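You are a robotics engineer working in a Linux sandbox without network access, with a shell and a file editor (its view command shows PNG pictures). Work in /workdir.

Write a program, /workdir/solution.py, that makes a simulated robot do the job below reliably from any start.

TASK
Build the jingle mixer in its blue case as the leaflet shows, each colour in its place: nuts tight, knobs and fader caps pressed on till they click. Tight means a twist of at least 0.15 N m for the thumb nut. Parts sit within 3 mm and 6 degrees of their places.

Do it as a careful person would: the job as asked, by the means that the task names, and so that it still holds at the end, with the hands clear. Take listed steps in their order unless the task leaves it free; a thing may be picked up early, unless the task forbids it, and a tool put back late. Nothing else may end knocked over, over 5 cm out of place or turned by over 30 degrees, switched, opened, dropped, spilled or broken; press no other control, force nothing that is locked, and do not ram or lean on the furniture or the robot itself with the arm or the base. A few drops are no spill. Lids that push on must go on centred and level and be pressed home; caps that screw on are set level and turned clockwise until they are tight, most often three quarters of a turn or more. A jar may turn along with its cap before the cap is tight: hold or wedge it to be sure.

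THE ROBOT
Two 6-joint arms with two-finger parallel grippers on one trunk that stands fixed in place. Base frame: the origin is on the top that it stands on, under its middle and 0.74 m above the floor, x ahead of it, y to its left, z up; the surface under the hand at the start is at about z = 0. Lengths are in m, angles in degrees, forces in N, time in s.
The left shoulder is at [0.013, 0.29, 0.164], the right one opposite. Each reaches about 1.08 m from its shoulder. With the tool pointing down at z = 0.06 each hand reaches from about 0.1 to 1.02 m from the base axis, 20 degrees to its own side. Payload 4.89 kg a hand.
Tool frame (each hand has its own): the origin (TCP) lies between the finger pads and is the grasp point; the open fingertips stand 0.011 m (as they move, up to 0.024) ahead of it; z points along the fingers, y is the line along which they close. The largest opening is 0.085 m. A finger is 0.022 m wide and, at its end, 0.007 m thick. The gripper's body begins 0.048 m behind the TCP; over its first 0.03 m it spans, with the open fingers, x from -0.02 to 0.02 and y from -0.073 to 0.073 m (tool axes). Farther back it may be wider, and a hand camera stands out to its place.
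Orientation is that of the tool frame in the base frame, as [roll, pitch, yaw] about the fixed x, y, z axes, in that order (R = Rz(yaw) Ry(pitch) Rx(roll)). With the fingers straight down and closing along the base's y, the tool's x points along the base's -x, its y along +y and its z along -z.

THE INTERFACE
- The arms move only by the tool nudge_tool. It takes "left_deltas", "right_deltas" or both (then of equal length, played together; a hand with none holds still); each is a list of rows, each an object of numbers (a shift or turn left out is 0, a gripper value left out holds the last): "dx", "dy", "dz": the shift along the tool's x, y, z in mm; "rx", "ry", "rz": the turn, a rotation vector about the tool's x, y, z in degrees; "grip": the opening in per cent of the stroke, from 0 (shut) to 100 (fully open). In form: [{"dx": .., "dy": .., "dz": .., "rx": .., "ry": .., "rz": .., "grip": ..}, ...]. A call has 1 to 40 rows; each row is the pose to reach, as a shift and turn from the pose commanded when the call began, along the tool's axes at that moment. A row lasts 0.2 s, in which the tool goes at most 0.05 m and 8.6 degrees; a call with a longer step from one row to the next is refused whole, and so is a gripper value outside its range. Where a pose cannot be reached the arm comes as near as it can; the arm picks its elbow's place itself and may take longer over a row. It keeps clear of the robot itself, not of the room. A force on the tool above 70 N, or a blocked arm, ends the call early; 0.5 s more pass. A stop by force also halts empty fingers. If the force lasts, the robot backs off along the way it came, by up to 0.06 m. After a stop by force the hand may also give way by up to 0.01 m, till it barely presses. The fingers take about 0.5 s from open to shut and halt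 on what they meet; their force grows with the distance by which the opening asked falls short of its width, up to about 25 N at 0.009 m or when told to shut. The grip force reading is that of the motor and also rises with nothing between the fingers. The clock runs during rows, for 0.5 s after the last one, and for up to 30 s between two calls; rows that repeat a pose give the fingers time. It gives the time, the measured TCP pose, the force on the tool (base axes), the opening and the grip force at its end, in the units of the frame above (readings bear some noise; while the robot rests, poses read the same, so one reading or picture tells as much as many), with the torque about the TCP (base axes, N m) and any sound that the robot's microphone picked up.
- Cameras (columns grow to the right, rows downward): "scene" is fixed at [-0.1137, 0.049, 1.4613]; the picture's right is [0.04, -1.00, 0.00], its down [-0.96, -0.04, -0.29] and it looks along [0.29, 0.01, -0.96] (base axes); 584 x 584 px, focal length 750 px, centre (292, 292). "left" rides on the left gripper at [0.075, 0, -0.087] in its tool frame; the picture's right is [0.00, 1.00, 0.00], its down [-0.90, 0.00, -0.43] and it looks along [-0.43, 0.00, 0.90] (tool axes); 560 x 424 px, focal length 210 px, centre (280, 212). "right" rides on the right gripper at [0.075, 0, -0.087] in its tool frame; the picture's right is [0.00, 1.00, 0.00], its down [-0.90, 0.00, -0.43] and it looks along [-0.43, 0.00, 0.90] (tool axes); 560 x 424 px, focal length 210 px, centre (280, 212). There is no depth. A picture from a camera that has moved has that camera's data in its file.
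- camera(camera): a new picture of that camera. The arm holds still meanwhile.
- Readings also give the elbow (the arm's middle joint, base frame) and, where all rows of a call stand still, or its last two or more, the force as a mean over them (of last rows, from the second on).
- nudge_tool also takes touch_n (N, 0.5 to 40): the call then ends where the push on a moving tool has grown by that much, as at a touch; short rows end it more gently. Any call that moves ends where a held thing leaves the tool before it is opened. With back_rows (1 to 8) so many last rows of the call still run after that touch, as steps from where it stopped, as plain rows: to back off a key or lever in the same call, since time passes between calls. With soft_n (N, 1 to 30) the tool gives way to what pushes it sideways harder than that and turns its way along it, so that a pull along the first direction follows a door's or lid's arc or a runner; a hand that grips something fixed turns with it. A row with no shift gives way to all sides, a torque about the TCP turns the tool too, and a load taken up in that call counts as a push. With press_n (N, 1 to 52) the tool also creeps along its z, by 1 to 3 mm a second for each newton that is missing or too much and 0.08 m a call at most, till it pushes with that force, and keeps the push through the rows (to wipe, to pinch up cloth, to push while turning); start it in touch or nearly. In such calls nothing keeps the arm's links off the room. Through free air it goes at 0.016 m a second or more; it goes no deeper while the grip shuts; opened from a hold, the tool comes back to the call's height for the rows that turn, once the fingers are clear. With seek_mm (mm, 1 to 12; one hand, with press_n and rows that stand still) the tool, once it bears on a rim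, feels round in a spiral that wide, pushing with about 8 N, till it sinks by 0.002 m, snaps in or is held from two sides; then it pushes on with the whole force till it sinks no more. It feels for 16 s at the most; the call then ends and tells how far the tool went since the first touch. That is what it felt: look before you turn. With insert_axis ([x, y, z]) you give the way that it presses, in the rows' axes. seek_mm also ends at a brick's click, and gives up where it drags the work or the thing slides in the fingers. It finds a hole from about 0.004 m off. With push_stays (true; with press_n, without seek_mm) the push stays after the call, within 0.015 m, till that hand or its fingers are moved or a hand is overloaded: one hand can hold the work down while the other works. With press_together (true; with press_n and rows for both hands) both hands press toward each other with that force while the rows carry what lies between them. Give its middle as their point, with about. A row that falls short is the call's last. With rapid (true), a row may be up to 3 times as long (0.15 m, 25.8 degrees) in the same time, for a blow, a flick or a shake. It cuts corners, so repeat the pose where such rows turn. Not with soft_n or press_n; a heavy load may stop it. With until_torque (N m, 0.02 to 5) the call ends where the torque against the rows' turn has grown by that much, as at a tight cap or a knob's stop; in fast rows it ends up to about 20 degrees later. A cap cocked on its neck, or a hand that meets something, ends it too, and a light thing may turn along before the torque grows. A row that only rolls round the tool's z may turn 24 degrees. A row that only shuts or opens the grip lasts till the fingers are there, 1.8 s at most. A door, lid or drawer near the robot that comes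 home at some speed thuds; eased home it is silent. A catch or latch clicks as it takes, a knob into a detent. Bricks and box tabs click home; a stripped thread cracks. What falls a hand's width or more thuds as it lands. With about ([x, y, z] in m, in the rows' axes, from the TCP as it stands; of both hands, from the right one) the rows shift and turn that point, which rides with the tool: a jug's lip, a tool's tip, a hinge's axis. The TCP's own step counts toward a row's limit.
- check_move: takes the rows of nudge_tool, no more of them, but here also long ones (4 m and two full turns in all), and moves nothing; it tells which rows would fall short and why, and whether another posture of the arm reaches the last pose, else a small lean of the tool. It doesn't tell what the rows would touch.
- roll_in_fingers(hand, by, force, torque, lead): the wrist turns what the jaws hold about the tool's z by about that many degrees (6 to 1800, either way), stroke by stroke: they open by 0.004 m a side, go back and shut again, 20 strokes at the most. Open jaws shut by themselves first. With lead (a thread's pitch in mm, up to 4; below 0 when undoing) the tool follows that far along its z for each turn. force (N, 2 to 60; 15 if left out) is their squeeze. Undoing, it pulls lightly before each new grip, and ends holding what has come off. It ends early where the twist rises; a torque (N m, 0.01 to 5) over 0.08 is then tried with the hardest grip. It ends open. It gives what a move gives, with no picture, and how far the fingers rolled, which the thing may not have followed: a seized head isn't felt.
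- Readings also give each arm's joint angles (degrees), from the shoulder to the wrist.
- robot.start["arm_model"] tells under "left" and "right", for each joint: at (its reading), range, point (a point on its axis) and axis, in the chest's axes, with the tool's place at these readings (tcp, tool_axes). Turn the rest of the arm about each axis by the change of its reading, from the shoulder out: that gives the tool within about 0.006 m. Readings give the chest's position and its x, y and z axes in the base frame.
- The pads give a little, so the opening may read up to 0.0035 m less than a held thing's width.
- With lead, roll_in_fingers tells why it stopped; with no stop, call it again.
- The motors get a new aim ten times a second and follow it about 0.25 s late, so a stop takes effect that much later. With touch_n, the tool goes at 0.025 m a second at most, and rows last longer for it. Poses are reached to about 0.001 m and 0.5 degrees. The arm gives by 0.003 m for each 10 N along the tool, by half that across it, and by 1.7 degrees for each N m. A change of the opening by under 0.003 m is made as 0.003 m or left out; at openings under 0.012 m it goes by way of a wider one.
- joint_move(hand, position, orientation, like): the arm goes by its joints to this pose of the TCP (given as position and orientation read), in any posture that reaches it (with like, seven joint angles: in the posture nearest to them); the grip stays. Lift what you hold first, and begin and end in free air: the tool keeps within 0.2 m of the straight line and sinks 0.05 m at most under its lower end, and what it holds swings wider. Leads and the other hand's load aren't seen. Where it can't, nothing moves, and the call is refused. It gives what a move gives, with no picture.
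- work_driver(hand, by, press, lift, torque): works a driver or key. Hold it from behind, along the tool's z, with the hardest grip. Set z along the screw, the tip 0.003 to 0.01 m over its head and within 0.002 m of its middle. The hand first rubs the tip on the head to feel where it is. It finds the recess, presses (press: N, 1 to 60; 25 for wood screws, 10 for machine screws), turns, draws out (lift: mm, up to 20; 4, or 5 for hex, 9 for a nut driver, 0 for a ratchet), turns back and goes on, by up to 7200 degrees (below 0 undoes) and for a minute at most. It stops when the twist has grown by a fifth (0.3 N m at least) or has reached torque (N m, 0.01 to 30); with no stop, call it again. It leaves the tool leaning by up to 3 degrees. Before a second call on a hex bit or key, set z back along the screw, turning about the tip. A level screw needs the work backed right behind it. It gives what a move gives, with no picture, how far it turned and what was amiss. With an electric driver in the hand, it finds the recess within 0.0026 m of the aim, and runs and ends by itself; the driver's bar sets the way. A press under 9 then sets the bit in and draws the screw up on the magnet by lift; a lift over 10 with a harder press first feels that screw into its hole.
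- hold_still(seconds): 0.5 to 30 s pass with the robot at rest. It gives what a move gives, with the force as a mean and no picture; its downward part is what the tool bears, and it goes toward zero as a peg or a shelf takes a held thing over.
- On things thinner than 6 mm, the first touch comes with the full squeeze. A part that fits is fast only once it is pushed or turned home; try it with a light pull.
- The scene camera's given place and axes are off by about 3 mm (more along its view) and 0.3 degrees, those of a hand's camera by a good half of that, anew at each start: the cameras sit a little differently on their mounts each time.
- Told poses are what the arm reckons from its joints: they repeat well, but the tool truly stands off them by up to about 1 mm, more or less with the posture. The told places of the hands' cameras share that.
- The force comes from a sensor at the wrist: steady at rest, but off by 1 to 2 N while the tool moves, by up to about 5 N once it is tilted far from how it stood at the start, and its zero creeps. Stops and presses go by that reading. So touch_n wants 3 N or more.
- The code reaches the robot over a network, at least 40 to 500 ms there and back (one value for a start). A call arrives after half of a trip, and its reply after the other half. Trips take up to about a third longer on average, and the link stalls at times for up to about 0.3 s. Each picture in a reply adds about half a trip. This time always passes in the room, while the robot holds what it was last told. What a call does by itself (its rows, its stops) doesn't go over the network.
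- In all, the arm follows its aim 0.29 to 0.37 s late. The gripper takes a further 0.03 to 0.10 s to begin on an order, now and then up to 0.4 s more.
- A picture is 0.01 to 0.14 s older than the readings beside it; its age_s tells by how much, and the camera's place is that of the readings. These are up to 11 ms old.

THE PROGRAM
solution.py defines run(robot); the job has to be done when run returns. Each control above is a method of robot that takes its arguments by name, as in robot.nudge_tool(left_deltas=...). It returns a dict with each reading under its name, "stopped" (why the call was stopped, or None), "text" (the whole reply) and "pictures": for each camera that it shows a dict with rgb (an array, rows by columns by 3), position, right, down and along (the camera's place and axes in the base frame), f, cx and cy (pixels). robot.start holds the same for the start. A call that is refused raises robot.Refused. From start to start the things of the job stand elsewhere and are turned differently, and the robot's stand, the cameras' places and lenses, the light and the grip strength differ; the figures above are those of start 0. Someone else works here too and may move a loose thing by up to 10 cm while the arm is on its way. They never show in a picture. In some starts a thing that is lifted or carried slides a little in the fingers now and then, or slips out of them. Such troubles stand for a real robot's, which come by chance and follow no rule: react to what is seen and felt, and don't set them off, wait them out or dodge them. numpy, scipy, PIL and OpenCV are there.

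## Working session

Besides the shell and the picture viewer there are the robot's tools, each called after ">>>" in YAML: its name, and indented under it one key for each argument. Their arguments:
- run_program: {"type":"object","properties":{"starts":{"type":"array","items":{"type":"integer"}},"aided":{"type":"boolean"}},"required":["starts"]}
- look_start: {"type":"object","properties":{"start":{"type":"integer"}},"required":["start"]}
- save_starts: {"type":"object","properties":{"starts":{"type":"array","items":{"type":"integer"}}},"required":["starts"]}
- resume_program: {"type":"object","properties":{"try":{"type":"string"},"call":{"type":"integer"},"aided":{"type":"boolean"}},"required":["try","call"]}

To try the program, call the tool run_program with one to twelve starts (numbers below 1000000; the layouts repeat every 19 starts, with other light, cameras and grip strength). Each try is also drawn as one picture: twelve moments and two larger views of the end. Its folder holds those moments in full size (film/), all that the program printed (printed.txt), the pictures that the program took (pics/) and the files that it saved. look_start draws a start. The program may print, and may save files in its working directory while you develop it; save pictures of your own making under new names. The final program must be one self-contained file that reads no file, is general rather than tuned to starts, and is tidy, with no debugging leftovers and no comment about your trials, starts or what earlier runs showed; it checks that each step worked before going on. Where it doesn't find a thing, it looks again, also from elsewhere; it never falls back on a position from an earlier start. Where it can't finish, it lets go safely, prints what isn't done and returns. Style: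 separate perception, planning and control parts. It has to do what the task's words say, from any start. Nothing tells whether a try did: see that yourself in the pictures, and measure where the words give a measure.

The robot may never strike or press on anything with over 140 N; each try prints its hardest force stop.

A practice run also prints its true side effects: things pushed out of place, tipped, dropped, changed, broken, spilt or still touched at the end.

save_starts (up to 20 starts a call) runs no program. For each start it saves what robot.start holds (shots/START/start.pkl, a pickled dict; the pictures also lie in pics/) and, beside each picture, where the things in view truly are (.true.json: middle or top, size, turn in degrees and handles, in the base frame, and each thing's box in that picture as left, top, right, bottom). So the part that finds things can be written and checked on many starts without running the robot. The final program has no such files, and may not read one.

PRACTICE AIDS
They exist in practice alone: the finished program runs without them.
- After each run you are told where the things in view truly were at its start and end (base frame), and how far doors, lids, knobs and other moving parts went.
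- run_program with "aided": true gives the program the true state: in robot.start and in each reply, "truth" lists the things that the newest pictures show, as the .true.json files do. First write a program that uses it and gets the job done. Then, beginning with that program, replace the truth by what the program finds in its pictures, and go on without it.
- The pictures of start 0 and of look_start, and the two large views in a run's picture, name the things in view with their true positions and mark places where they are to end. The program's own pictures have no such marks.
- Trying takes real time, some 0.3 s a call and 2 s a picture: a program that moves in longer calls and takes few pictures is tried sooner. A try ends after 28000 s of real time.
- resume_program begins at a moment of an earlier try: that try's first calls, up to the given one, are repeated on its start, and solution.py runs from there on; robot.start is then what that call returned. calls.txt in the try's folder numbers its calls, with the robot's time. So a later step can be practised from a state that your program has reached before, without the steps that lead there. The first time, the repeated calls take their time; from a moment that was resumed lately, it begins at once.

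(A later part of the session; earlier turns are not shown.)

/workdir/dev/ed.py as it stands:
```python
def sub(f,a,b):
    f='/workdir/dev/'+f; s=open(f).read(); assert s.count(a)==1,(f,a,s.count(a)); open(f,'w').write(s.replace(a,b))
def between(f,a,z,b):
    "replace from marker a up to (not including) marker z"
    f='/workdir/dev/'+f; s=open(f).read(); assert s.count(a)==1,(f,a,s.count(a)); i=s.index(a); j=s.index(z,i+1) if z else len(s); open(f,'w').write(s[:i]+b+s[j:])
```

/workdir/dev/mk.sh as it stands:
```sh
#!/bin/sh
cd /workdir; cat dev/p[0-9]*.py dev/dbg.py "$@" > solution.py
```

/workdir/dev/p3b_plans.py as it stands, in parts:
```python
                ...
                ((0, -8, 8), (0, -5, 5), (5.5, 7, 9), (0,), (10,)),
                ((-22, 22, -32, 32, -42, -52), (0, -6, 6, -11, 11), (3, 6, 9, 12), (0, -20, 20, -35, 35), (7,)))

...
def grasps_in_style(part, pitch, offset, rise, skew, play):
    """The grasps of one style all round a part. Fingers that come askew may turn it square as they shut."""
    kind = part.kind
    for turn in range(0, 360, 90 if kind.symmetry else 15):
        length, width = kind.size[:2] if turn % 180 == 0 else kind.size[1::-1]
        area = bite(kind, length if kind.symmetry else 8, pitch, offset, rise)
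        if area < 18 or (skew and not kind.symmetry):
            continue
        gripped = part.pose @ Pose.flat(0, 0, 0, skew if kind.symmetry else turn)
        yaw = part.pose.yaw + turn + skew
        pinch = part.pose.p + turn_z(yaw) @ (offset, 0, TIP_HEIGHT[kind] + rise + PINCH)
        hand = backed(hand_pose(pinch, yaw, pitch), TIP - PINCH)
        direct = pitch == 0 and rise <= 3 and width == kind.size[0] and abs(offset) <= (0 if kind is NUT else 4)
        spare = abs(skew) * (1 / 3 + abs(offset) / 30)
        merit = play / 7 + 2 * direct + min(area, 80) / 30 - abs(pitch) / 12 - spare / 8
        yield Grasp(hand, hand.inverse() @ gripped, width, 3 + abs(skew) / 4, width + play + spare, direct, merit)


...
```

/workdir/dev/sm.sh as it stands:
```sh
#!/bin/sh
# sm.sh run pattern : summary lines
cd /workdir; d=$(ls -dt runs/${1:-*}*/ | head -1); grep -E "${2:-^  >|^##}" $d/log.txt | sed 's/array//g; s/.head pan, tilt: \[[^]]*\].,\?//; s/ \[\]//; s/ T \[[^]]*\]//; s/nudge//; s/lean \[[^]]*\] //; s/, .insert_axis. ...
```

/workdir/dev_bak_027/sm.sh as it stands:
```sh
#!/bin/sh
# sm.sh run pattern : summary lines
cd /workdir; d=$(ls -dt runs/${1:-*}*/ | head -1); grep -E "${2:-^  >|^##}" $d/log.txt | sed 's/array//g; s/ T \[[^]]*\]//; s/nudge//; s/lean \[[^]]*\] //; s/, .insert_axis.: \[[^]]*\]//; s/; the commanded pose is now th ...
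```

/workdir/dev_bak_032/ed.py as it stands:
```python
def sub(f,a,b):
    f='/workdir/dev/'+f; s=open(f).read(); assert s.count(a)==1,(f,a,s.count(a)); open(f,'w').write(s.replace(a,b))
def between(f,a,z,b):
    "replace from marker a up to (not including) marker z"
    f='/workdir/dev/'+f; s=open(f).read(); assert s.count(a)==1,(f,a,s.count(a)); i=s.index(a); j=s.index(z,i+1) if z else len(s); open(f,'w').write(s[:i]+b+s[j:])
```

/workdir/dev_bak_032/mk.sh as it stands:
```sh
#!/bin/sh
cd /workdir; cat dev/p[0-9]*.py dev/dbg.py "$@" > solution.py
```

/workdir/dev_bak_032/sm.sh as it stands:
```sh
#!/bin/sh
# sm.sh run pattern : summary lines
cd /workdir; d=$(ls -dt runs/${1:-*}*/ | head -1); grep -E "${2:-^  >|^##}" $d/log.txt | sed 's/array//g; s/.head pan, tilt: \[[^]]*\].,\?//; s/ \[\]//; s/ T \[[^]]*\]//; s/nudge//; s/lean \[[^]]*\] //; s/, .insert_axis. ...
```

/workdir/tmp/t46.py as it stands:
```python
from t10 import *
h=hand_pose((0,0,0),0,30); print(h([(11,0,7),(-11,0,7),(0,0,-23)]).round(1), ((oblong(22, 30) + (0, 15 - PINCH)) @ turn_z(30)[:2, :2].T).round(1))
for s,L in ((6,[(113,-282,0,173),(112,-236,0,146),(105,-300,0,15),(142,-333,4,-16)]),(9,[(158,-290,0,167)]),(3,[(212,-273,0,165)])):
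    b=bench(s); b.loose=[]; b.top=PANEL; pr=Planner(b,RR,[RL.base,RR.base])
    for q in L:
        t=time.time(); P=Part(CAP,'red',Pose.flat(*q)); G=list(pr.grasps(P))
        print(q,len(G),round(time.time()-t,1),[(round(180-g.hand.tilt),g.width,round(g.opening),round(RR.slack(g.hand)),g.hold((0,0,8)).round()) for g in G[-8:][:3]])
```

>>> run_program:
  starts: [103,108]
  aided: true

```text
start 103: the program ran to its end; ended at 531 s after 386 calls; force stops 0; side effects: none; picture: runs/037_start103/film.png
truly, at the start (base frame, m): circuit board middle [0.315, 0.425, 0.032], turned -90.0 degrees; front panel middle [0.531, 0.419, 0.029], turned 86.0 degrees; green jingle pad middle [0.515, -0.236, 0.011], turned -70.0 degrees; orange jingle pad middle [0.349, -0.257, 0.015], turned -105.0 degrees; purple jingle pad middle [0.456, -0.296, 0.015], turned -89.0 degrees; white jingle pad middle [0.468, -0.185, 0.015], turned 3.0 degrees; thumb nut middle [0.386, -0.091, 0.011], turned -34.0 degrees; thumb nut middle [0.476, -0.126, 0.011], turned 109.0 degrees; thumb nut middle [0.394, -0.233, 0.011], turned -89.0 degrees; thumb nut middle [0.396, -0.297, 0.011], turned -89.0 degrees; red knob middle [0.334, -0.103, 0.014], turned -89.0 degrees; red knob middle [0.443, -0.25, 0.014], turned -4.0 degrees; blue knob middle [0.336, -0.203, 0.014], turned -89.0 degrees; blue knob middle [0.258, -0.162, 0.014], turned -84.0 degrees; yellow knob middle [0.335, -0.153, 0.014], turned -89.0 degrees; yellow knob middle [0.339, -0.302, 0.014], turned -89.0 degrees
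truly, at the end (base frame, m): circuit board middle [0.315, 0.425, 0.032], turned -90.0 degrees; front panel middle [0.531, 0.419, 0.029], turned 86.0 degrees; green jingle pad middle [0.515, -0.236, 0.011], turned -70.0 degrees; orange jingle pad middle [0.291, -0.236, 0.015], turned -103.0 degrees; purple jingle pad middle [0.456, -0.296, 0.015], turned -89.0 degrees; white jingle pad middle [0.468, -0.185, 0.015], turned 3.0 degrees; thumb nut middle [0.381, -0.401, 0.007], turned -33.0 degrees; thumb nut middle [0.476, -0.126, 0.011], turned 109.0 degrees; thumb nut middle [0.401, -0.2, 0.011], turned -89.0 degrees; thumb nut middle [0.396, -0.297, 0.011], turned -89.0 degrees; red knob middle [0.382, -0.12, 0.014], turned 87.0 degrees; red knob middle [0.443, -0.25, 0.014], turned -4.0 degrees; blue knob middle [0.337, -0.202, 0.014], turned -89.0 degrees; blue knob middle [0.258, -0.162, 0.014], turned -84.0 degrees; yellow knob middle [0.335, -0.153, 0.014], turned -89.0 degrees; yellow knob middle [0.339, -0.302, 0.014], turned -89.0 degrees
fader cap [32, 11, 12, -35, 7] 20 14.4 put [160. -40.   0.] []
fader cap [-42, 6, 12, 35, 7] 23 0.0 the fingers missed the fader cap
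fader cap [32, 0, 12, -35, 7] 19 0.0 the fingers missed the fader cap
thumb nut [8, 0, 7.0, 0, 10] 25 24.4 put [ 400. -200.    4.] [([0.401, -0.2], 0)]
fader cap [-42, 11, 9, -35, 7] 19 0.0 the fingers missed the fader cap
knob [0, 5, 9.0, 0, 10] 28 19.2 put [ 180. -120.    0.] [([0.181, -0.12], 0)]
fader cap [-42, -11, 12, 0, 7] 25 85.2 the hand could not get at a yellow fader cap
fader cap [-8, 0, 9.0, 0, 10] 36 24.1 put [160. -40.   0.] []
fader cap [-42, 0, 12, 35, 7] 25 0.0 the fingers missed the fader cap
fader cap [-42, 11, 6, 35, 7] 43 85.2 the hand could not get at a yellow fader cap
thumb nut [8, -5, 7.0, 0, 10] 19 24.4 put [ 380. -400.    0.] [([0.381, -0.401], 0)]
fader cap [-22, 0, 9, 20, 7] 43 0.0 the fingers missed the fader cap
knob [-8, 5, 9.0, 0, 10] 23 19.6 put [ 380. -120.    4.] [([0.382, -0.12], 0)]
fader cap [32, -11, 3, -20, 7] 39 24.8 put [ 460. -400.    0.] []

start 108: the program ran to its end; ended at 404 s after 241 calls; force stops 0; side effects: none; picture: runs/037_start108/film.png
truly, at the start (base frame, m): circuit board middle [0.315, 0.425, 0.032], turned -90.0 degrees; front panel middle [0.51, 0.425, 0.029], turned -90.0 degrees; green jingle pad middle [0.435, -0.222, 0.015], turned -90.0 degrees; orange jingle pad middle [0.323, -0.19, 0.015], turned -94.0 degrees; purple jingle pad middle [0.435, -0.286, 0.015], turned -90.0 degrees; white jingle pad middle [0.435, -0.158, 0.015], turned -90.0 degrees; thumb nut middle [0.375, -0.094, 0.011], turned -90.0 degrees; thumb nut middle [0.418, -0.082, 0.011], turned -8.0 degrees; thumb nut middle [0.385, -0.191, 0.011], turned -139.0 degrees; thumb nut middle [0.375, -0.286, 0.011], turned -90.0 degrees; red knob middle [0.318, -0.09, 0.014], turned -90.0 degrees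; red knob middle [0.318, -0.24, 0.014], turned -90.0 degrees; blue knob middle [0.485, -0.236, 0.01], turned -30.0 degrees; blue knob middle [0.242, -0.067, 0.014], turned -67.0 degrees; yellow knob middle [0.365, -0.141, 0.014], turned -121.0 degrees; yellow knob middle [0.318, -0.29, 0.014], turned -90.0 degrees
truly, at the end (base frame, m): circuit board middle [0.315, 0.425, 0.032], turned -90.0 degrees; front panel middle [0.51, 0.425, 0.029], turned -90.0 degrees; green jingle pad middle [0.435, -0.222, 0.015], turned -90.0 degrees; orange jingle pad middle [0.323, -0.19, 0.015], turned -95.0 degrees; purple jingle pad middle [0.435, -0.286, 0.015], turned -90.0 degrees; white jingle pad middle [0.435, -0.158, 0.015], turned -90.0 degrees; thumb nut middle [0.28, -0.14, 0.011], turned -90.0 degrees; thumb nut middle [0.418, -0.082, 0.011], turned -8.0 degrees; thumb nut middle [0.385, -0.191, 0.011], turned -139.0 degrees; thumb nut middle [0.375, -0.286, 0.011], turned -90.0 degrees; red knob middle [0.319, -0.1, 0.014], turned -90.0 degrees; red knob middle [0.36, -0.381, 0.01], turned -135.0 degrees; blue knob middle [0.485, -0.236, 0.01], turned -30.0 degrees; blue knob middle [0.242, -0.067, 0.014], turned -67.0 degrees; yellow knob middle [0.365, -0.141, 0.014], turned -121.0 degrees; yellow knob middle [0.318, -0.29, 0.014], turned -90.0 degrees
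fader cap [-52, 6, 9, -35, 7] 26 0.0 the fingers missed the fader cap
fader cap [-42, -6, 12, 0, 7] 25 24.0 put [ 160. -140.    0.] []
fader cap [32, 6, 12, 0, 7] 20 24.4 put [160. -60.   0.] []
thumb nut [-8, 5, 7.0, 0, 10] 19 0.0 the right arm was stopped: stopped in row 5 (right hand): the held thing left the tool; the commanded pose is now the measured one
fader cap [32, -6, 6, -35, 7] 44 0.0 the right arm was stopped: stopped in row 3 (right hand): the held thing left the tool; the commanded pose is now the measured one
knob [22, 6, 12, 0, 7] 20 20.0 put [ 360. -380.    0.] [([0.36, -0.381], 0)]
fader cap [-32, 6, 9, 20, 7] 45 14.4 put [160. -60.   0.] []
fader cap [-42, 11, 9, 20, 7] 19 14.8 put [ 420. -400.    0.] []
fader cap [-8, 5, 9.0, 0, 10] 26 24.0 put [ 160. -140.    0.] []
fader cap [8, -5, 9.0, 0, 10] 42 14.0 put [160. -60.   0.] []
thumb nut [-8, 5, 7.0, 0, 10] 19 24.0 put [ 280. -140.    4.] [([0.28, -0.14], 0)]
fader cap [32, -6, 9, -20, 7] 45 14.0 put [ 160. -120.    0.] []
knob [-52, -11, 6, 0, 7] 39 19.6 put [ 320. -100.    4.] [([0.319, -0.1], 0)]
fader cap [8, -5, 9.0, 0, 10] 42 14.0 put [160. -40.   0.] []
```

```bash
cd /workdir/dev; cat > e_.py <<'EOF'
from ed import *
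sub('p3b_plans.py','if area < 18 or (skew','if area < 18 + 1.5 * abs(skew) or (skew')
sub('p3b_plans.py','(0, -20, 20, -35, 35), (7,)))','(0, -12, 12, -25, 25), (7,)))')
EOF
python e_.py; cd ..; dev/mk.sh; PYTHONPATH=$PYTHONPATH:/workdir/tmp python tmp/t46.py | sed 's/array//g' | tail -6
```

```text
(113, -282, 0, 173) 6 0.8 [(42, 24, 37, 17, ([-11.,  -0.,  20.])), (52, 24, 31, 24, ([-14.,   0.,  20.])), (42, 24, 44, 36, ([-13.,   0.,  22.]))]
(112, -236, 0, 146) 10 1.1 [(32, 24, 31, 21, ([ 8.,  0., 30.])), (42, 24, 31, 50, ([-2.,  0., 28.])), (42, 24, 35, 21, ([-6.,  0., 24.]))]
(105, -300, 0, 15) 13 0.7 [(52, 24, 31, 42, ([-11.,   0.,  18.])), (52, 24, 35, 31, ([-10.,   0.,  24.])), (42, 14, 21, 43, ([-2.,  0., 28.]))]
(142, -333, 4, -16) 8 0.6 [(42, 24, 38, 3, ([-6.,  0., 24.])), (42, 24, 46, 29, ([-6.,  0., 24.])), (52, 24, 31, 32, ([-10.,   0.,  24.]))]
(158, -290, 0, 167) 9 0.9 [(42, 24, 37, 44, ([-11.,   0.,  20.])), (42, 24, 31, 27, ([-11.,   0.,  20.])), (32, 24, 35, 18, ([-5.,  0., 25.]))]
(212, -273, 0, 165) 8 1.1 [(22, 24, 37, 33, ([-9.,  0., 23.])), (22, 24, 31, 17, ([-14.,   0.,  21.])), (22, 24, 48, 37, ([-13.,   0.,  19.]))]
```

>>> run_program:
  starts: [104,105,112,113,114,115,116,117,118,123,124,130]
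  aided: true

```text
start 104: the program ran to its end; ended at 965 s after 533 calls; force stops 0; side effects: none; picture: runs/038_start104/film.png
truly, at the start (base frame, m): circuit board middle [0.265, 0.375, 0.032], turned -90.0 degrees; front panel middle [0.549, 0.382, 0.027], turned 114.0 degrees; green jingle pad middle [0.385, -0.272, 0.015], turned -90.0 degrees; orange jingle pad middle [0.447, -0.29, 0.011], turned 71.0 degrees; purple jingle pad middle [0.385, -0.336, 0.015], turned -90.0 degrees; white jingle pad middle [0.379, -0.217, 0.015], turned 0.0 degrees; thumb nut middle [0.316, -0.22, 0.011], turned -146.0 degrees; thumb nut middle [0.373, -0.142, 0.011], turned -22.0 degrees; thumb nut middle [0.341, -0.29, 0.011], turned 5.0 degrees; thumb nut middle [0.325, -0.336, 0.011], turned -90.0 degrees; red knob middle [0.436, -0.238, 0.01], turned -13.0 degrees; red knob middle [0.283, -0.29, 0.014], turned 99.0 degrees; blue knob middle [0.268, -0.24, 0.014], turned -90.0 degrees; yellow knob middle [0.268, -0.19, 0.014], turned -90.0 degrees; yellow knob middle [0.268, -0.34, 0.014], turned -90.0 degrees; red fader cap middle [0.196, -0.292, 0.012], turned -59.0 degrees
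truly, at the end (base frame, m): circuit board middle [0.27, 0.059, 0.036], turned -90.0 degrees; front panel middle [0.27, 0.059, 0.047], turned -90.0 degrees; green jingle pad middle [0.267, 0.019, 0.034], turned -180.0 degrees; orange jingle pad middle [0.267, -0.023, 0.034], turned 0.0 degrees; purple jingle pad middle [0.224, 0.02, 0.034], turned 90.0 degrees; white jingle pad middle [0.225, -0.022, 0.034], turned -180.0 degrees; thumb nut middle [0.336, -0.058, 0.044], turned -158.0 degrees; thumb nut middle [0.202, 0.176, 0.044], turned -8.0 degrees; thumb nut middle [0.336, 0.176, 0.044], turned -7.0 degrees; thumb nut middle [0.202, -0.058, 0.044], turned -144.0 degrees; red knob middle [0.28, 0.139, 0.048], turned 77.0 degrees; red knob middle [0.32, 0.139, 0.048], turned 143.0 degrees; blue knob middle [0.28, 0.101, 0.048], turned -61.0 degrees; blue knob middle [0.32, 0.101, 0.048], turned 55.0 degrees; yellow knob middle [0.32, 0.063, 0.048], turned -60.0 degrees; yellow knob middle [0.28, 0.063, 0.048], turned -62.0 degrees
The mixer is built.

start 105: the program ran to its end; ended at 1670 s after 843 calls; force stops 0; side effects: none; picture: runs/038_start105/film.png
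truly, at the start (base frame, m): circuit board middle [0.265, 0.425, 0.032], turned -90.0 degrees; front panel middle [0.46, 0.425, 0.029], turned -90.0 degrees; green jingle pad middle [0.398, -0.184, 0.015], turned -50.0 degrees; orange jingle pad middle [0.401, -0.105, 0.015], turned -162.0 degrees; purple jingle pad middle [0.385, -0.286, 0.015], turned -90.0 degrees; white jingle pad middle [0.462, -0.269, 0.011], turned -146.0 degrees; thumb nut middle [0.325, -0.094, 0.011], turned -90.0 degrees; thumb nut middle [0.325, -0.158, 0.011], turned -90.0 degrees; thumb nut middle [0.335, -0.232, 0.011], turned -74.0 degrees; thumb nut middle [0.325, -0.286, 0.011], turned -90.0 degrees; red knob middle [0.268, -0.09, 0.014], turned -90.0 degrees; red knob middle [0.285, -0.234, 0.014], turned -161.0 degrees; blue knob middle [0.268, -0.19, 0.014], turned -90.0 degrees; blue knob middle [0.23, -0.099, 0.014], turned 171.0 degrees; yellow knob middle [0.268, -0.14, 0.014], turned -90.0 degrees; yellow knob middle [0.268, -0.29, 0.014], turned -90.0 degrees
truly, at the end (base frame, m): circuit board middle [0.267, 0.112, 0.036], turned -91.0 degrees; front panel middle [0.267, 0.11, 0.047], turned -91.0 degrees; green jingle pad middle [0.263, 0.072, 0.034], turned 179.0 degrees; orange jingle pad middle [0.262, 0.03, 0.034], turned 89.0 degrees; purple jingle pad middle [0.221, 0.072, 0.034], turned -91.0 degrees; white jingle pad middle [0.219, 0.03, 0.034], turned 89.0 degrees; thumb nut middle [0.201, 0.229, 0.044], turned -69.0 degrees; thumb nut middle [0.332, -0.007, 0.044], turned -94.0 degrees; thumb nut middle [0.338, -0.119, 0.011], turned 76.0 degrees; thumb nut middle [0.335, 0.227, 0.044], turned -68.0 degrees; red knob middle [0.268, -0.086, 0.014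], turned -90.0 degrees; red knob middle [0.286, -0.23, 0.014], turned -161.0 degrees; blue knob middle [0.269, -0.186, 0.014], turned -90.0 degrees; blue knob middle [0.23, -0.095, 0.014], turned 172.0 degrees; yellow knob middle [0.269, -0.136, 0.014], turned -90.0 degrees; yellow knob middle [0.269, -0.286, 0.014], turned -90.0 degrees
Setback: the nut is not on its stud.
Setback: the hand could not get at a ochre thumb nut.
Setback: the nut did not get tight.
Setback: the fingers met something beside the thumb nut.
Setback: the nut did not get tight.
Setback: the nut is not on its stud.
Setback: the nut did not get tight.
Stopped, because the nut did not get tight. Not done: the thumb nuts; the knobs; the fader caps.

start 112: the program ran to its end; ended at 1091 s after 501 calls; force stops 0; side effects: none; picture: runs/038_start112/film.png
truly, at the start (base frame, m): circuit board middle [0.321, 0.399, 0.032], turned -92.0 degrees; front panel middle [0.589, 0.382, 0.029], turned -113.0 degrees; green jingle pad middle [0.428, -0.288, 0.015], turned 174.0 degrees; orange jingle pad middle [0.435, -0.144, 0.015], turned -90.0 degrees; purple jingle pad middle [0.435, -0.336, 0.015], turned -90.0 degrees; white jingle pad middle [0.435, -0.208, 0.015], turned -90.0 degrees; thumb nut middle [0.379, -0.183, 0.011], turned 140.0 degrees; thumb nut middle [0.515, -0.315, 0.007], turned -116.0 degrees; thumb nut middle [0.366, -0.256, 0.011], turned -64.0 degrees; thumb nut middle [0.375, -0.336, 0.011], turned -90.0 degrees; red knob middle [0.318, -0.14, 0.014], turned -90.0 degrees; red knob middle [0.318, -0.29, 0.014], turned -90.0 degrees; blue knob middle [0.318, -0.24, 0.014], turned -90.0 degrees; blue knob middle [0.266, -0.188, 0.014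], turned 119.0 degrees; yellow knob middle [0.318, -0.19, 0.014], turned -90.0 degrees; yellow knob middle [0.318, -0.34, 0.014], turned -90.0 degrees
truly, at the end (base frame, m): circuit board middle [0.32, 0.058, 0.036], turned -91.0 degrees; front panel middle [0.32, 0.058, 0.047], turned -91.0 degrees; green jingle pad middle [0.316, 0.018, 0.034], turned -1.0 degrees; orange jingle pad middle [0.316, -0.023, 0.034], turned 179.0 degrees; purple jingle pad middle [0.273, 0.019, 0.034], turned -91.0 degrees; white jingle pad middle [0.274, -0.023, 0.034], turned 179.0 degrees; thumb nut middle [0.385, -0.059, 0.044], turned 125.0 degrees; thumb nut middle [0.251, -0.057, 0.044], turned -124.0 degrees; thumb nut middle [0.254, 0.177, 0.044], turned 2.0 degrees; thumb nut middle [0.388, 0.175, 0.044], turned -70.0 degrees; red knob middle [0.371, 0.137, 0.048], turned -31.0 degrees; red knob middle [0.331, 0.138, 0.048], turned -19.0 degrees; blue knob middle [0.33, 0.1, 0.048], turned -62.0 degrees; blue knob middle [0.37, 0.099, 0.048], turned 151.0 degrees; yellow knob middle [0.37, 0.061, 0.048], turned -62.0 degrees; yellow knob middle [0.33, 0.062, 0.048], turned -46.0 degrees
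The mixer is built.

start 113: the program ran to its end; ended at 1029 s after 581 calls; force stops 0; side effects: none; picture: runs/038_start113/film.png
truly, at the start (base frame, m): circuit board middle [0.271, 0.382, 0.032], turned -91.0 degrees; front panel middle [0.553, 0.383, 0.027], turned -106.0 degrees; green jingle pad middle [0.373, -0.26, 0.015], turned -167.0 degrees; orange jingle pad middle [0.385, -0.144, 0.015], turned -90.0 degrees; purple jingle pad middle [0.385, -0.336, 0.015], turned -90.0 degrees; white jingle pad middle [0.403, -0.082, 0.011], turned -9.0 degrees; thumb nut middle [0.303, -0.121, 0.011], turned 14.0 degrees; thumb nut middle [0.387, -0.189, 0.011], turned 163.0 degrees; thumb nut middle [0.325, -0.272, 0.011], turned -90.0 degrees; thumb nut middle [0.325, -0.336, 0.011], turned -90.0 degrees; red knob middle [0.458, -0.273, 0.01], turned 137.0 degrees; red knob middle [0.274, -0.304, 0.014], turned 157.0 degrees; blue knob middle [0.268, -0.24, 0.014], turned -90.0 degrees; yellow knob middle [0.316, -0.221, 0.014], turned 105.0 degrees; yellow knob middle [0.268, -0.34, 0.014], turned -90.0 degrees; red fader cap middle [0.214, -0.299, 0.012], turned -106.0 degrees
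truly, at the end (base frame, m): circuit board middle [0.268, 0.06, 0.036], turned -90.0 degrees; front panel middle [0.269, 0.059, 0.047], turned -89.0 degrees; green jingle pad middle [0.264, 0.021, 0.034], turned 91.0 degrees; orange jingle pad middle [0.266, -0.021, 0.034], turned -179.0 degrees; purple jingle pad middle [0.223, 0.02, 0.034], turned -89.0 degrees; white jingle pad middle [0.223, -0.022, 0.034], turned -179.0 degrees; thumb nut middle [0.335, 0.177, 0.044], turned 16.0 degrees; thumb nut middle [0.336, -0.057, 0.044], turned 155.0 degrees; thumb nut middle [0.201, 0.177, 0.044], turned -27.0 degrees; thumb nut middle [0.202, -0.057, 0.044], turned -27.0 degrees; red knob middle [0.278, 0.14, 0.048], turned -156.0 degrees; red knob middle [0.318, 0.141, 0.048], turned -157.0 degrees; blue knob middle [0.318, 0.103, 0.048], turned -65.0 degrees; blue knob middle [0.278, 0.102, 0.048], turned -64.0 degrees; yellow knob middle [0.318, 0.065, 0.048], turned 135.0 degrees; yellow knob middle [0.278, 0.064, 0.048], turned -63.0 degrees
Setback: the right arm was stopped: stopped in row 5 (right hand): the held thing left the tool; the commanded pose is now the measured one.
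The mixer is built.

start 114: the program ran to its end; ended at 947 s after 504 calls; force stops 0; side effects: none; picture: runs/038_start114/film.png
truly, at the start (base frame, m): circuit board middle [0.265, 0.425, 0.032], turned -90.0 degrees; front panel middle [0.522, 0.444, 0.029], turned 133.0 degrees; green jingle pad middle [0.371, -0.208, 0.015], turned -90.0 degrees; orange jingle pad middle [0.371, -0.08, 0.015], turned -90.0 degrees; purple jingle pad middle [0.371, -0.272, 0.015], turned -90.0 degrees; white jingle pad middle [0.371, -0.144, 0.015], turned -90.0 degrees; thumb nut middle [0.311, -0.08, 0.011], turned -90.0 degrees; thumb nut middle [0.311, -0.144, 0.011], turned -90.0 degrees; thumb nut middle [0.434, -0.179, 0.007], turned -92.0 degrees; thumb nut middle [0.311, -0.272, 0.011], turned -90.0 degrees; red knob middle [0.265, -0.101, 0.014], turned -126.0 degrees; red knob middle [0.454, -0.237, 0.01], turned -6.0 degrees; blue knob middle [0.275, -0.192, 0.014], turned 16.0 degrees; yellow knob middle [0.268, -0.235, 0.014], turned -116.0 degrees; yellow knob middle [0.254, -0.276, 0.014], turned -90.0 degrees; blue fader cap middle [0.103, -0.042, 0.008], turned 42.0 degrees
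truly, at the end (base frame, m): circuit board middle [0.269, 0.109, 0.036], turned -90.0 degrees; front panel middle [0.27, 0.109, 0.047], turned -91.0 degrees; green jingle pad middle [0.265, 0.069, 0.034], turned 180.0 degrees; orange jingle pad middle [0.264, 0.027, 0.034], turned 179.0 degrees; purple jingle pad middle [0.223, 0.07, 0.034], turned 90.0 degrees; white jingle pad middle [0.222, 0.028, 0.034], turned -1.0 degrees; thumb nut middle [0.204, 0.226, 0.044], turned -70.0 degrees; thumb nut middle [0.335, -0.009, 0.044], turned -94.0 degrees; thumb nut middle [0.201, -0.008, 0.044], turned -73.0 degrees; thumb nut middle [0.338, 0.225, 0.044], turned -70.0 degrees; red knob middle [0.32, 0.189, 0.048], turned -82.0 degrees; red knob middle [0.28, 0.189, 0.048], turned 68.0 degrees; blue knob middle [0.319, 0.151, 0.048], turned 26.0 degrees; blue knob middle [0.279, 0.151, 0.048], turned 76.0 degrees; yellow knob middle [0.319, 0.113, 0.048], turned -109.0 degrees; yellow knob middle [0.279, 0.113, 0.048], turned -63.0 degrees
The mixer is built.

start 115: the program ran to its end; ended at 969 s after 516 calls; force stops 0; side effects: none; picture: runs/038_start115/film.png
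truly, at the start (base frame, m): circuit board middle [0.334, 0.431, 0.032], turned -86.0 degrees; front panel middle [0.593, 0.41, 0.027], turned -4.0 degrees; green jingle pad middle [0.435, -0.222, 0.015], turned -90.0 degrees; orange jingle pad middle [0.439, -0.033, 0.011], turned 0.0 degrees; purple jingle pad middle [0.435, -0.286, 0.015], turned -90.0 degrees; white jingle pad middle [0.435, -0.158, 0.015], turned -90.0 degrees; thumb nut middle [0.375, -0.094, 0.011], turned -90.0 degrees; thumb nut middle [0.335, -0.071, 0.011], turned -16.0 degrees; thumb nut middle [0.373, -0.203, 0.011], turned 170.0 degrees; thumb nut middle [0.375, -0.286, 0.011], turned -90.0 degrees; red knob middle [0.485, -0.106, 0.01], turned 69.0 degrees; red knob middle [0.336, -0.218, 0.014], turned 89.0 degrees; blue knob middle [0.508, -0.258, 0.01], turned -171.0 degrees; blue knob middle [0.248, -0.127, 0.014], turned 29.0 degrees; yellow knob middle [0.318, -0.14, 0.014], turned -90.0 degrees; yellow knob middle [0.318, -0.29, 0.014], turned -90.0 degrees
truly, at the end (base frame, m): circuit board middle [0.319, 0.109, 0.036], turned -90.0 degrees; front panel middle [0.32, 0.11, 0.047], turned -90.0 degrees; green jingle pad middle [0.315, 0.068, 0.034], turned 180.0 degrees; orange jingle pad middle [0.315, 0.026, 0.034], turned 0.0 degrees; purple jingle pad middle [0.273, 0.069, 0.034], turned -91.0 degrees; white jingle pad middle [0.273, 0.026, 0.034], turned 180.0 degrees; thumb nut middle [0.253, 0.227, 0.044], turned -11.0 degrees; thumb nut middle [0.387, 0.226, 0.044], turned -11.0 degrees; thumb nut middle [0.386, -0.008, 0.044], turned 164.0 degrees; thumb nut middle [0.252, -0.007, 0.044], turned -88.0 degrees; red knob middle [0.329, 0.189, 0.048], turned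 159.0 degrees; red knob middle [0.369, 0.188, 0.048], turned 132.0 degrees; blue knob middle [0.329, 0.151, 0.048], turned -143.0 degrees; blue knob middle [0.369, 0.15, 0.048], turned 71.0 degrees; yellow knob middle [0.369, 0.112, 0.048], turned -62.0 degrees; yellow knob middle [0.329, 0.113, 0.048], turned -46.0 degrees
The mixer is built.

start 116: the program ran to its end; ended at 978 s after 541 calls; force stops 0; side effects: none; picture: runs/038_start116/film.png
truly, at the start (base frame, m): circuit board middle [0.315, 0.425, 0.032], turned -90.0 degrees; front panel middle [0.562, 0.428, 0.029], turned -7.0 degrees; green jingle pad middle [0.376, -0.229, 0.015], turned 50.0 degrees; orange jingle pad middle [0.45, -0.108, 0.015], turned -20.0 degrees; purple jingle pad middle [0.435, -0.286, 0.015], turned -90.0 degrees; white jingle pad middle [0.32, -0.24, 0.015], turned -93.0 degrees; thumb nut middle [0.375, -0.094, 0.011], turned -90.0 degrees; thumb nut middle [0.36, -0.162, 0.011], turned -94.0 degrees; thumb nut middle [0.463, -0.041, 0.007], turned 134.0 degrees; thumb nut middle [0.375, -0.286, 0.011], turned -90.0 degrees; red knob middle [0.318, -0.09, 0.014], turned -90.0 degrees; red knob middle [0.429, -0.223, 0.014], turned -73.0 degrees; blue knob middle [0.318, -0.19, 0.014], turned -90.0 degrees; blue knob middle [0.184, -0.108, 0.01], turned -20.0 degrees; yellow knob middle [0.492, -0.265, 0.01], turned -71.0 degrees; yellow knob middle [0.318, -0.29, 0.014], turned -90.0 degrees
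truly, at the end (base frame, m): circuit board middle [0.32, 0.111, 0.036], turned -90.0 degrees; front panel middle [0.32, 0.111, 0.047], turned -90.0 degrees; green jingle pad middle [0.315, 0.071, 0.034], turned -90.0 degrees; orange jingle pad middle [0.315, 0.03, 0.034], turned -91.0 degrees; purple jingle pad middle [0.274, 0.072, 0.034], turned -90.0 degrees; white jingle pad middle [0.273, 0.03, 0.034], turned 90.0 degrees; thumb nut middle [0.253, 0.228, 0.044], turned -15.0 degrees; thumb nut middle [0.385, -0.007, 0.044], turned -103.0 degrees; thumb nut middle [0.251, -0.006, 0.044], turned -135.0 degrees; thumb nut middle [0.387, 0.227, 0.044], turned -75.0 degrees; red knob middle [0.37, 0.191, 0.048], turned -30.0 degrees; red knob middle [0.33, 0.191, 0.048], turned 25.0 degrees; blue knob middle [0.33, 0.153, 0.048], turned -61.0 degrees; blue knob middle [0.37, 0.153, 0.048], turned 15.0 degrees; yellow knob middle [0.33, 0.115, 0.048], turned -26.0 degrees; yellow knob middle [0.37, 0.115, 0.048], turned -45.0 degrees
Setback: the pad has slid in the fingers.
The mixer is built.

start 117: the program ran to its end; ended at 1418 s after 537 calls; force stops 0; side effects: none; picture: runs/038_start117/film.png
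truly, at the start (base frame, m): circuit board middle [0.326, 0.386, 0.032], turned -91.0 degrees; front panel middle [0.521, 0.383, 0.029], turned -91.0 degrees; green jingle pad middle [0.435, -0.272, 0.015], turned -90.0 degrees; orange jingle pad middle [0.435, -0.144, 0.015], turned -90.0 degrees; purple jingle pad middle [0.435, -0.336, 0.015], turned -90.0 degrees; white jingle pad middle [0.506, -0.27, 0.011], turned -141.0 degrees; thumb nut middle [0.375, -0.144, 0.011], turned -90.0 degrees; thumb nut middle [0.428, -0.197, 0.011], turned -124.0 degrees; thumb nut middle [0.375, -0.272, 0.011], turned -90.0 degrees; thumb nut middle [0.375, -0.336, 0.011], turned -90.0 degrees; red knob middle [0.318, -0.14, 0.014], turned -90.0 degrees; red knob middle [0.32, -0.226, 0.014], turned -26.0 degrees; blue knob middle [0.373, -0.206, 0.014], turned -24.0 degrees; blue knob middle [0.2, -0.068, 0.01], turned -62.0 degrees; yellow knob middle [0.318, -0.19, 0.014], turned -90.0 degrees; yellow knob middle [0.318, -0.34, 0.014], turned -90.0 degrees
truly, at the end (base frame, m): circuit board middle [0.319, 0.059, 0.036], turned -90.0 degrees; front panel middle [0.318, 0.058, 0.047], turned -90.0 degrees; green jingle pad middle [0.314, 0.019, 0.034], turned 180.0 degrees; orange jingle pad middle [0.315, -0.023, 0.034], turned 180.0 degrees; purple jingle pad middle [0.272, 0.019, 0.034], turned -90.0 degrees; white jingle pad middle [0.272, -0.023, 0.034], turned 90.0 degrees; thumb nut middle [0.386, -0.059, 0.044], turned -103.0 degrees; thumb nut middle [0.251, 0.175, 0.044], turned -67.0 degrees; thumb nut middle [0.385, 0.175, 0.044], turned -150.0 degrees; thumb nut middle [0.252, -0.059, 0.044], turned -128.0 degrees; red knob middle [0.318, -0.14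, 0.014], turned -90.0 degrees; red knob middle [0.297, -0.205, 0.014], turned 13.0 degrees; blue knob middle [0.373, -0.206, 0.014], turned -25.0 degrees; blue knob middle [0.2, -0.068, 0.01], turned -62.0 degrees; yellow knob middle [0.315, -0.186, 0.014], turned -92.0 degrees; yellow knob middle [0.318, -0.34, 0.014], turned -90.0 degrees
Setback: the right arm was stopped: stopped in row 9 (right hand): the held thing left the tool; the commanded pose is now the measured one.
Setback: the nut did not get tight.
Setback: the nut did not get tight.
Setback: the nut did not get tight.
Setback: the nut did not get tight.
Setback: the nut is not on its stud.
Stopped, because the nut is not on its stud. Not done: the thumb nuts; the knobs; the fader caps.

start 118: the program ran to its end; ended at 1158 s after 513 calls; force stops 0; side effects: none; picture: runs/038_start118/film.png
truly, at the start (base frame, m): circuit board middle [0.265, 0.375, 0.032], turned -90.0 degrees; front panel middle [0.497, 0.391, 0.029], turned 62.0 degrees; green jingle pad middle [0.385, -0.272, 0.015], turned -90.0 degrees; orange jingle pad middle [0.378, -0.13, 0.015], turned 76.0 degrees; purple jingle pad middle [0.385, -0.336, 0.015], turned -90.0 degrees; white jingle pad middle [0.385, -0.208, 0.015], turned -90.0 degrees; thumb nut middle [0.312, -0.132, 0.011], turned -95.0 degrees; thumb nut middle [0.325, -0.208, 0.011], turned -90.0 degrees; thumb nut middle [0.465, -0.259, 0.007], turned -137.0 degrees; thumb nut middle [0.325, -0.336, 0.011], turned -90.0 degrees; red knob middle [0.268, -0.14, 0.014], turned -90.0 degrees; red knob middle [0.335, -0.283, 0.014], turned -62.0 degrees; blue knob middle [0.28, -0.273, 0.014], turned -144.0 degrees; blue knob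 middle [0.092, -0.076, 0.01], turned -11.0 degrees; yellow knob middle [0.268, -0.19, 0.014], turned -90.0 degrees; yellow knob middle [0.268, -0.34, 0.014], turned -90.0 degrees
truly, at the end (base frame, m): circuit board middle [0.269, 0.059, 0.036], turned -90.0 degrees; front panel middle [0.269, 0.058, 0.047], turned -90.0 degrees; green jingle pad middle [0.265, 0.019, 0.034], turned 180.0 degrees; orange jingle pad middle [0.265, -0.023, 0.034], turned -90.0 degrees; purple jingle pad middle [0.223, 0.019, 0.034], turned -90.0 degrees; white jingle pad middle [0.223, -0.023, 0.034], turned -180.0 degrees; thumb nut middle [0.203, 0.176, 0.044], turned -119.0 degrees; thumb nut middle [0.337, -0.058, 0.044], turned -94.0 degrees; thumb nut middle [0.203, -0.058, 0.044], turned -68.0 degrees; thumb nut middle [0.337, 0.176, 0.044], turned -69.0 degrees; red knob middle [0.319, 0.139, 0.048], turned -30.0 degrees; red knob middle [0.279, 0.139, 0.048], turned 16.0 degrees; blue knob middle [0.279, 0.101, 0.048], turned -114.0 degrees; blue knob middle [0.319, 0.101, 0.048], turned 26.0 degrees; yellow knob middle [0.319, 0.063, 0.048], turned -63.0 degrees; yellow knob middle [0.279, 0.063, 0.048], turned -62.0 degrees
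The mixer is built.

start 123: the program ran to its end; ended at 961 s after 534 calls; force stops 0; side effects: none; picture: runs/038_start123/film.png
truly, at the start (base frame, m): circuit board middle [0.265, 0.375, 0.032], turned -90.0 degrees; front panel middle [0.549, 0.382, 0.027], turned 114.0 degrees; green jingle pad middle [0.385, -0.272, 0.015], turned -90.0 degrees; orange jingle pad middle [0.447, -0.29, 0.011], turned 71.0 degrees; purple jingle pad middle [0.385, -0.336, 0.015], turned -90.0 degrees; white jingle pad middle [0.379, -0.217, 0.015], turned 0.0 degrees; thumb nut middle [0.316, -0.22, 0.011], turned -146.0 degrees; thumb nut middle [0.373, -0.142, 0.011], turned -22.0 degrees; thumb nut middle [0.341, -0.29, 0.011], turned 5.0 degrees; thumb nut middle [0.325, -0.336, 0.011], turned -90.0 degrees; red knob middle [0.436, -0.238, 0.01], turned -13.0 degrees; red knob middle [0.283, -0.29, 0.014], turned 99.0 degrees; blue knob middle [0.268, -0.24, 0.014], turned -90.0 degrees; blue knob middle [0.232, -0.137, 0.014], turned 83.0 degrees; yellow knob middle [0.268, -0.19, 0.014], turned -90.0 degrees; yellow knob middle [0.268, -0.34, 0.014], turned -90.0 degrees
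truly, at the end (base frame, m): circuit board middle [0.268, 0.058, 0.036], turned -90.0 degrees; front panel middle [0.269, 0.058, 0.047], turned -90.0 degrees; green jingle pad middle [0.265, 0.017, 0.034], turned 180.0 degrees; orange jingle pad middle [0.265, -0.025, 0.034], turned 0.0 degrees; purple jingle pad middle [0.222, 0.018, 0.034], turned 90.0 degrees; white jingle pad middle [0.222, -0.024, 0.034], turned -90.0 degrees; thumb nut middle [0.336, -0.059, 0.044], turned -151.0 degrees; thumb nut middle [0.202, 0.176, 0.044], turned -1.0 degrees; thumb nut middle [0.202, -0.058, 0.044], turned -4.0 degrees; thumb nut middle [0.336, 0.175, 0.044], turned -130.0 degrees; red knob middle [0.279, 0.138, 0.048], turned 73.0 degrees; red knob middle [0.319, 0.138, 0.048], turned 138.0 degrees; blue knob middle [0.279, 0.1, 0.048], turned -63.0 degrees; blue knob middle [0.319, 0.1, 0.048], turned 58.0 degrees; yellow knob middle [0.318, 0.062, 0.048], turned -63.0 degrees; yellow knob middle [0.278, 0.062, 0.048], turned -62.0 degrees
Setback: the fingers missed the pad.
The mixer is built.

start 124: the program ran to its end; ended at 1065 s after 529 calls; force stops 0; side effects: none; picture: runs/038_start124/film.png
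truly, at the start (base frame, m): circuit board middle [0.265, 0.425, 0.032], turned -90.0 degrees; front panel middle [0.46, 0.425, 0.029], turned -90.0 degrees; green jingle pad middle [0.398, -0.184, 0.015], turned -50.0 degrees; orange jingle pad middle [0.401, -0.105, 0.015], turned -162.0 degrees; purple jingle pad middle [0.385, -0.286, 0.015], turned -90.0 degrees; white jingle pad middle [0.462, -0.269, 0.011], turned -146.0 degrees; thumb nut middle [0.325, -0.094, 0.011], turned -90.0 degrees; thumb nut middle [0.325, -0.158, 0.011], turned -90.0 degrees; thumb nut middle [0.335, -0.232, 0.011], turned -74.0 degrees; thumb nut middle [0.325, -0.286, 0.011], turned -90.0 degrees; red knob middle [0.268, -0.09, 0.014], turned -90.0 degrees; red knob middle [0.285, -0.234, 0.014], turned -161.0 degrees; blue knob middle [0.268, -0.19, 0.014], turned -90.0 degrees; blue knob middle [0.23, -0.099, 0.014], turned 171.0 degrees; yellow knob middle [0.268, -0.14, 0.014], turned -90.0 degrees; yellow knob middle [0.268, -0.29, 0.014], turned -90.0 degrees
truly, at the end (base frame, m): circuit board middle [0.269, 0.108, 0.036], turned -90.0 degrees; front panel middle [0.268, 0.108, 0.047], turned -90.0 degrees; green jingle pad middle [0.265, 0.068, 0.034], turned -180.0 degrees; orange jingle pad middle [0.265, 0.025, 0.034], turned 90.0 degrees; purple jingle pad middle [0.223, 0.067, 0.034], turned -90.0 degrees; white jingle pad middle [0.223, 0.025, 0.034], turned 90.0 degrees; thumb nut middle [0.202, 0.225, 0.044], turned -69.0 degrees; thumb nut middle [0.337, -0.008, 0.044], turned -94.0 degrees; thumb nut middle [0.336, 0.226, 0.044], turned -69.0 degrees; thumb nut middle [0.203, -0.009, 0.044], turned -66.0 degrees; red knob middle [0.318, 0.188, 0.048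], turned -30.0 degrees; red knob middle [0.278, 0.188, 0.048], turned -80.0 degrees; blue knob middle [0.278, 0.15, 0.048], turned -63.0 degrees; blue knob middle [0.318, 0.15, 0.048], turned -158.0 degrees; yellow knob middle [0.319, 0.112, 0.048], turned -64.0 degrees; yellow knob middle [0.279, 0.112, 0.048], turned -45.0 degrees
The mixer is built.

start 130: the program ran to its end; ended at 1018 s after 527 calls; force stops 0; side effects: none; picture: runs/038_start130/film.png
truly, at the start (base frame, m): circuit board middle [0.265, 0.375, 0.032], turned -90.0 degrees; front panel middle [0.519, 0.364, 0.029], turned 128.0 degrees; green jingle pad middle [0.4, -0.258, 0.015], turned -151.0 degrees; orange jingle pad middle [0.38, -0.129, 0.015], turned -99.0 degrees; purple jingle pad middle [0.385, -0.336, 0.015], turned -90.0 degrees; white jingle pad middle [0.386, -0.19, 0.015], turned 82.0 degrees; thumb nut middle [0.323, -0.186, 0.011], turned 147.0 degrees; thumb nut middle [0.283, -0.137, 0.011], turned 11.0 degrees; thumb nut middle [0.338, -0.244, 0.011], turned 67.0 degrees; thumb nut middle [0.325, -0.336, 0.011], turned -90.0 degrees; red knob middle [0.458, -0.279, 0.01], turned 164.0 degrees; red knob middle [0.268, -0.29, 0.014], turned -90.0 degrees; blue knob middle [0.268, -0.24, 0.014], turned -90.0 degrees; blue knob middle [0.082, -0.166, 0.01], turned -72.0 degrees; yellow knob middle [0.274, -0.181, 0.014], turned -143.0 degrees; yellow knob middle [0.268, -0.34, 0.014], turned -90.0 degrees
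truly, at the end (base frame, m): circuit board middle [0.27, 0.06, 0.036], turned -90.0 degrees; front panel middle [0.271, 0.06, 0.047], turned -90.0 degrees; green jingle pad middle [0.266, 0.02, 0.034], turned 90.0 degrees; orange jingle pad middle [0.266, -0.022, 0.034], turned 90.0 degrees; purple jingle pad middle [0.224, 0.019, 0.034], turned -90.0 degrees; white jingle pad middle [0.224, -0.022, 0.034], turned 0.0 degrees; thumb nut middle [0.203, 0.177, 0.044], turned -145.0 degrees; thumb nut middle [0.337, -0.057, 0.044], turned -53.0 degrees; thumb nut middle [0.337, 0.177, 0.044], turned 75.0 degrees; thumb nut middle [0.203, -0.057, 0.044], turned -82.0 degrees; red knob middle [0.279, 0.14, 0.048], turned -120.0 degrees; red knob middle [0.319, 0.14, 0.048], turned -45.0 degrees; blue knob middle [0.32, 0.102, 0.048], turned -62.0 degrees; blue knob middle [0.28, 0.102, 0.048], turned -36.0 degrees; yellow knob middle [0.28, 0.064, 0.048], turned -113.0 degrees; yellow knob middle [0.32, 0.064, 0.048], turned -64.0 degrees
The mixer is built.
```

```bash
cd /workdir; dev/sm.sh 038_start105 '.' 150 > tmp/l.txt; n=$(grep -n -m1 '^## Setback' tmp/l.txt | cut -d: -f1); sed -n "$((n-16)),$((n+12))p" tmp/l.txt | grep -v 'check\|camera'; echo ...; tail -n +$n tmp/l.txt | grep 'approach\|##\|offer\|held_shift' | head -12; echo; dev/sm.sh 038_start117 'approach|##|offer|held_shift' 170 | grep -A12 -m1 '##' | tail -7
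```

```text
 > approach ('ochre', 'thumb nut', '[ 335.3 -231.2 4. ] yaw 0.00', 0.96, True, [('thumb nut', [0.335, -0.232], -74.0, 0, [0.004, 0.018])])
256 t466/476 r [ 335.2 -231.3 46. ] yaw 14.9 F [0.3, 0.3, -0.3] w 38.7 0.0 
257 t467/477 r {'touch_n': 4.5} [ 334.2 -231.2 31.9] yaw 14.9 F [-0.2, -0.1, -0.5] w 38.7 0.1 
258 t469/480 r [ 334.2 -231.2 32. ] yaw 14.9 F [-0.7, 0.2, -0.4] w 24.8 20.6 
260 t474/484 r [335.4 227.1 89.9] yaw 45.2 F [0.0, -0.5, 0.0] w 24.8 20.9 
 > held_shift ('thumb nut', ([-1.15, -0. , 28. ]), 0.4, [(([ 0.8, -0.5, -0.1]), 1)])
 > note_deck (True, '[269.1 109.8 0. ] yaw -89.74')
262 t475/486 r [335.3 226.7 79.5] yaw 45.2 F [-0.1, 0.4, -0.2] w 24.8 21.0 
263 t476/487 r [333.9 226.7 80.6] yaw 45.2 F [-0.2, 0.0, -0.9] w 24.8 20.5 
264 t478/489 r {'touch_n': 4.5} [334.8 226.7 72. ] yaw 45.2 F [0.7, 0.3, -0.2] w 24.8 20.6 ['stop 7 (right hand): TOUCH']
 > offer (44.0, ([ 0.31, -0.07, 6.71]))
265 t479/490 r [334.8 226.9 73.7] yaw 45.2 F [-0.8, 0.6, -0.5] w 24.8 12.9 
266 t481/494 r {'until_torque': 0.11} [334.5 227.1 73.9] yaw -99.0 F [0.1, 0.3, 0.8] w 24.8 13.0 
267 t486/502 r [334.7 226.7 73.9] yaw -148.9 F [-0.5, -0.5, 2.4] w 18.5 1.1 
## Setback: the nut is not on its stud.
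269 t491/506 r [ 340.8 -120.5 69.3] yaw 165.8 F [-0.1, 0.9, 0.1] w 17.5 0.0 
270 t494/510 r {'touch_n': 4.5} [ 340.7 -119.5 28.3] yaw 165.8 F [0.1, -0.5, 1.2] w 17.5 0.0 ['stop 13 (right hand): TOUCH']
271 t495/512 r [ 340.7 -119.5 28.2] yaw 165.8 F [0.1, -0.1, 0.5] w 29.5 0.1 
272 t497/513 r [ 340.9 -119.9 115.1] yaw 165.8 F [-0.5, 0.5, -1.0] w 29.5 0.1 
274 t503/517 r [308. 109.1 149.6] yaw 0.2 F [-0.6, 0.6, -0.5] w 85.3 0.1 
 > note_deck (True, '[269.1 109.8 0. ] yaw -89.72')
277 t507/520 r [ 340.6 -119.9 73.5] yaw 15.8 F [-0.3, 0.0, -0.1] w 45.2 0.1 
...
## Setback: the nut is not on its stud.
 > approach ('ochre', 'thumb nut', '[ 325.2 -285.3 4. ] yaw 0.00', 0.96, True, [('thumb nut', [0.325, -0.286], -90.0, 0, [0.004, 0.018])])
 > held_shift ('thumb nut', ([ 0.47, -0. , 28.6 ]), -0.2, [(([-0. , 0.3, -0.6]), 1)])
 > offer (51.0, ([-0.18, -0.17, 13.7 ]))
## Setback: the hand could not get at a ochre thumb nut.
 > approach ('ochre', 'thumb nut', '[393.8 259. 0. ] yaw 0.00', 1.0, True, [('thumb nut', [0.394, 0.259], -157.0, 180, [0.0, 0.014])])
 > held_shift ('thumb nut', ([-0.11, -0. , 27.8 ]), 2.6, [(([-0.5, 0.5, -0.1]), 179)])
 > offer (36.7, ([ 0.16, 0.15, -0.6 ]))
## Setback: the nut did not get tight.
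 > approach ('ochre', 'thumb nut', '[340.5 -75.1 -0. ] yaw 0.00', 0.96, True, [('thumb nut', [0.34, -0.076], 109.0, 180, [0.004, 0.018])])
## Setback: the fingers met something beside the thumb nut.
 > approach ('ochre', 'thumb nut', '[340. -76.9 4. ] yaw 0.00', 0.96, True, [('thumb nut', [0.34, -0.076], 109.0, 180, [0.004, 0.018])])

 > held_shift ('thumb nut', ([ 0.49, 0. , 28.4 ]), 0.2, [(([-2.9, 0.6, 0.1]), 180)])
 > offer (45.9, ([0.35, 0.21, 8.6 ]))
## Setback: the nut did not get tight.
 > approach ('ochre', 'thumb nut', '[158.6 -21.2 0. ] yaw 0.00', 1.0, True,)
 > held_shift ('thumb nut', ([ 0.34, 0. , 28.5 ]), 0.8, [(([-2.8, 0.2, -0.5]), 180)])
 > offer (45.9, ([0.6 , 0.25, 8.6 ]))
## Setback: the nut did not get tight.
```

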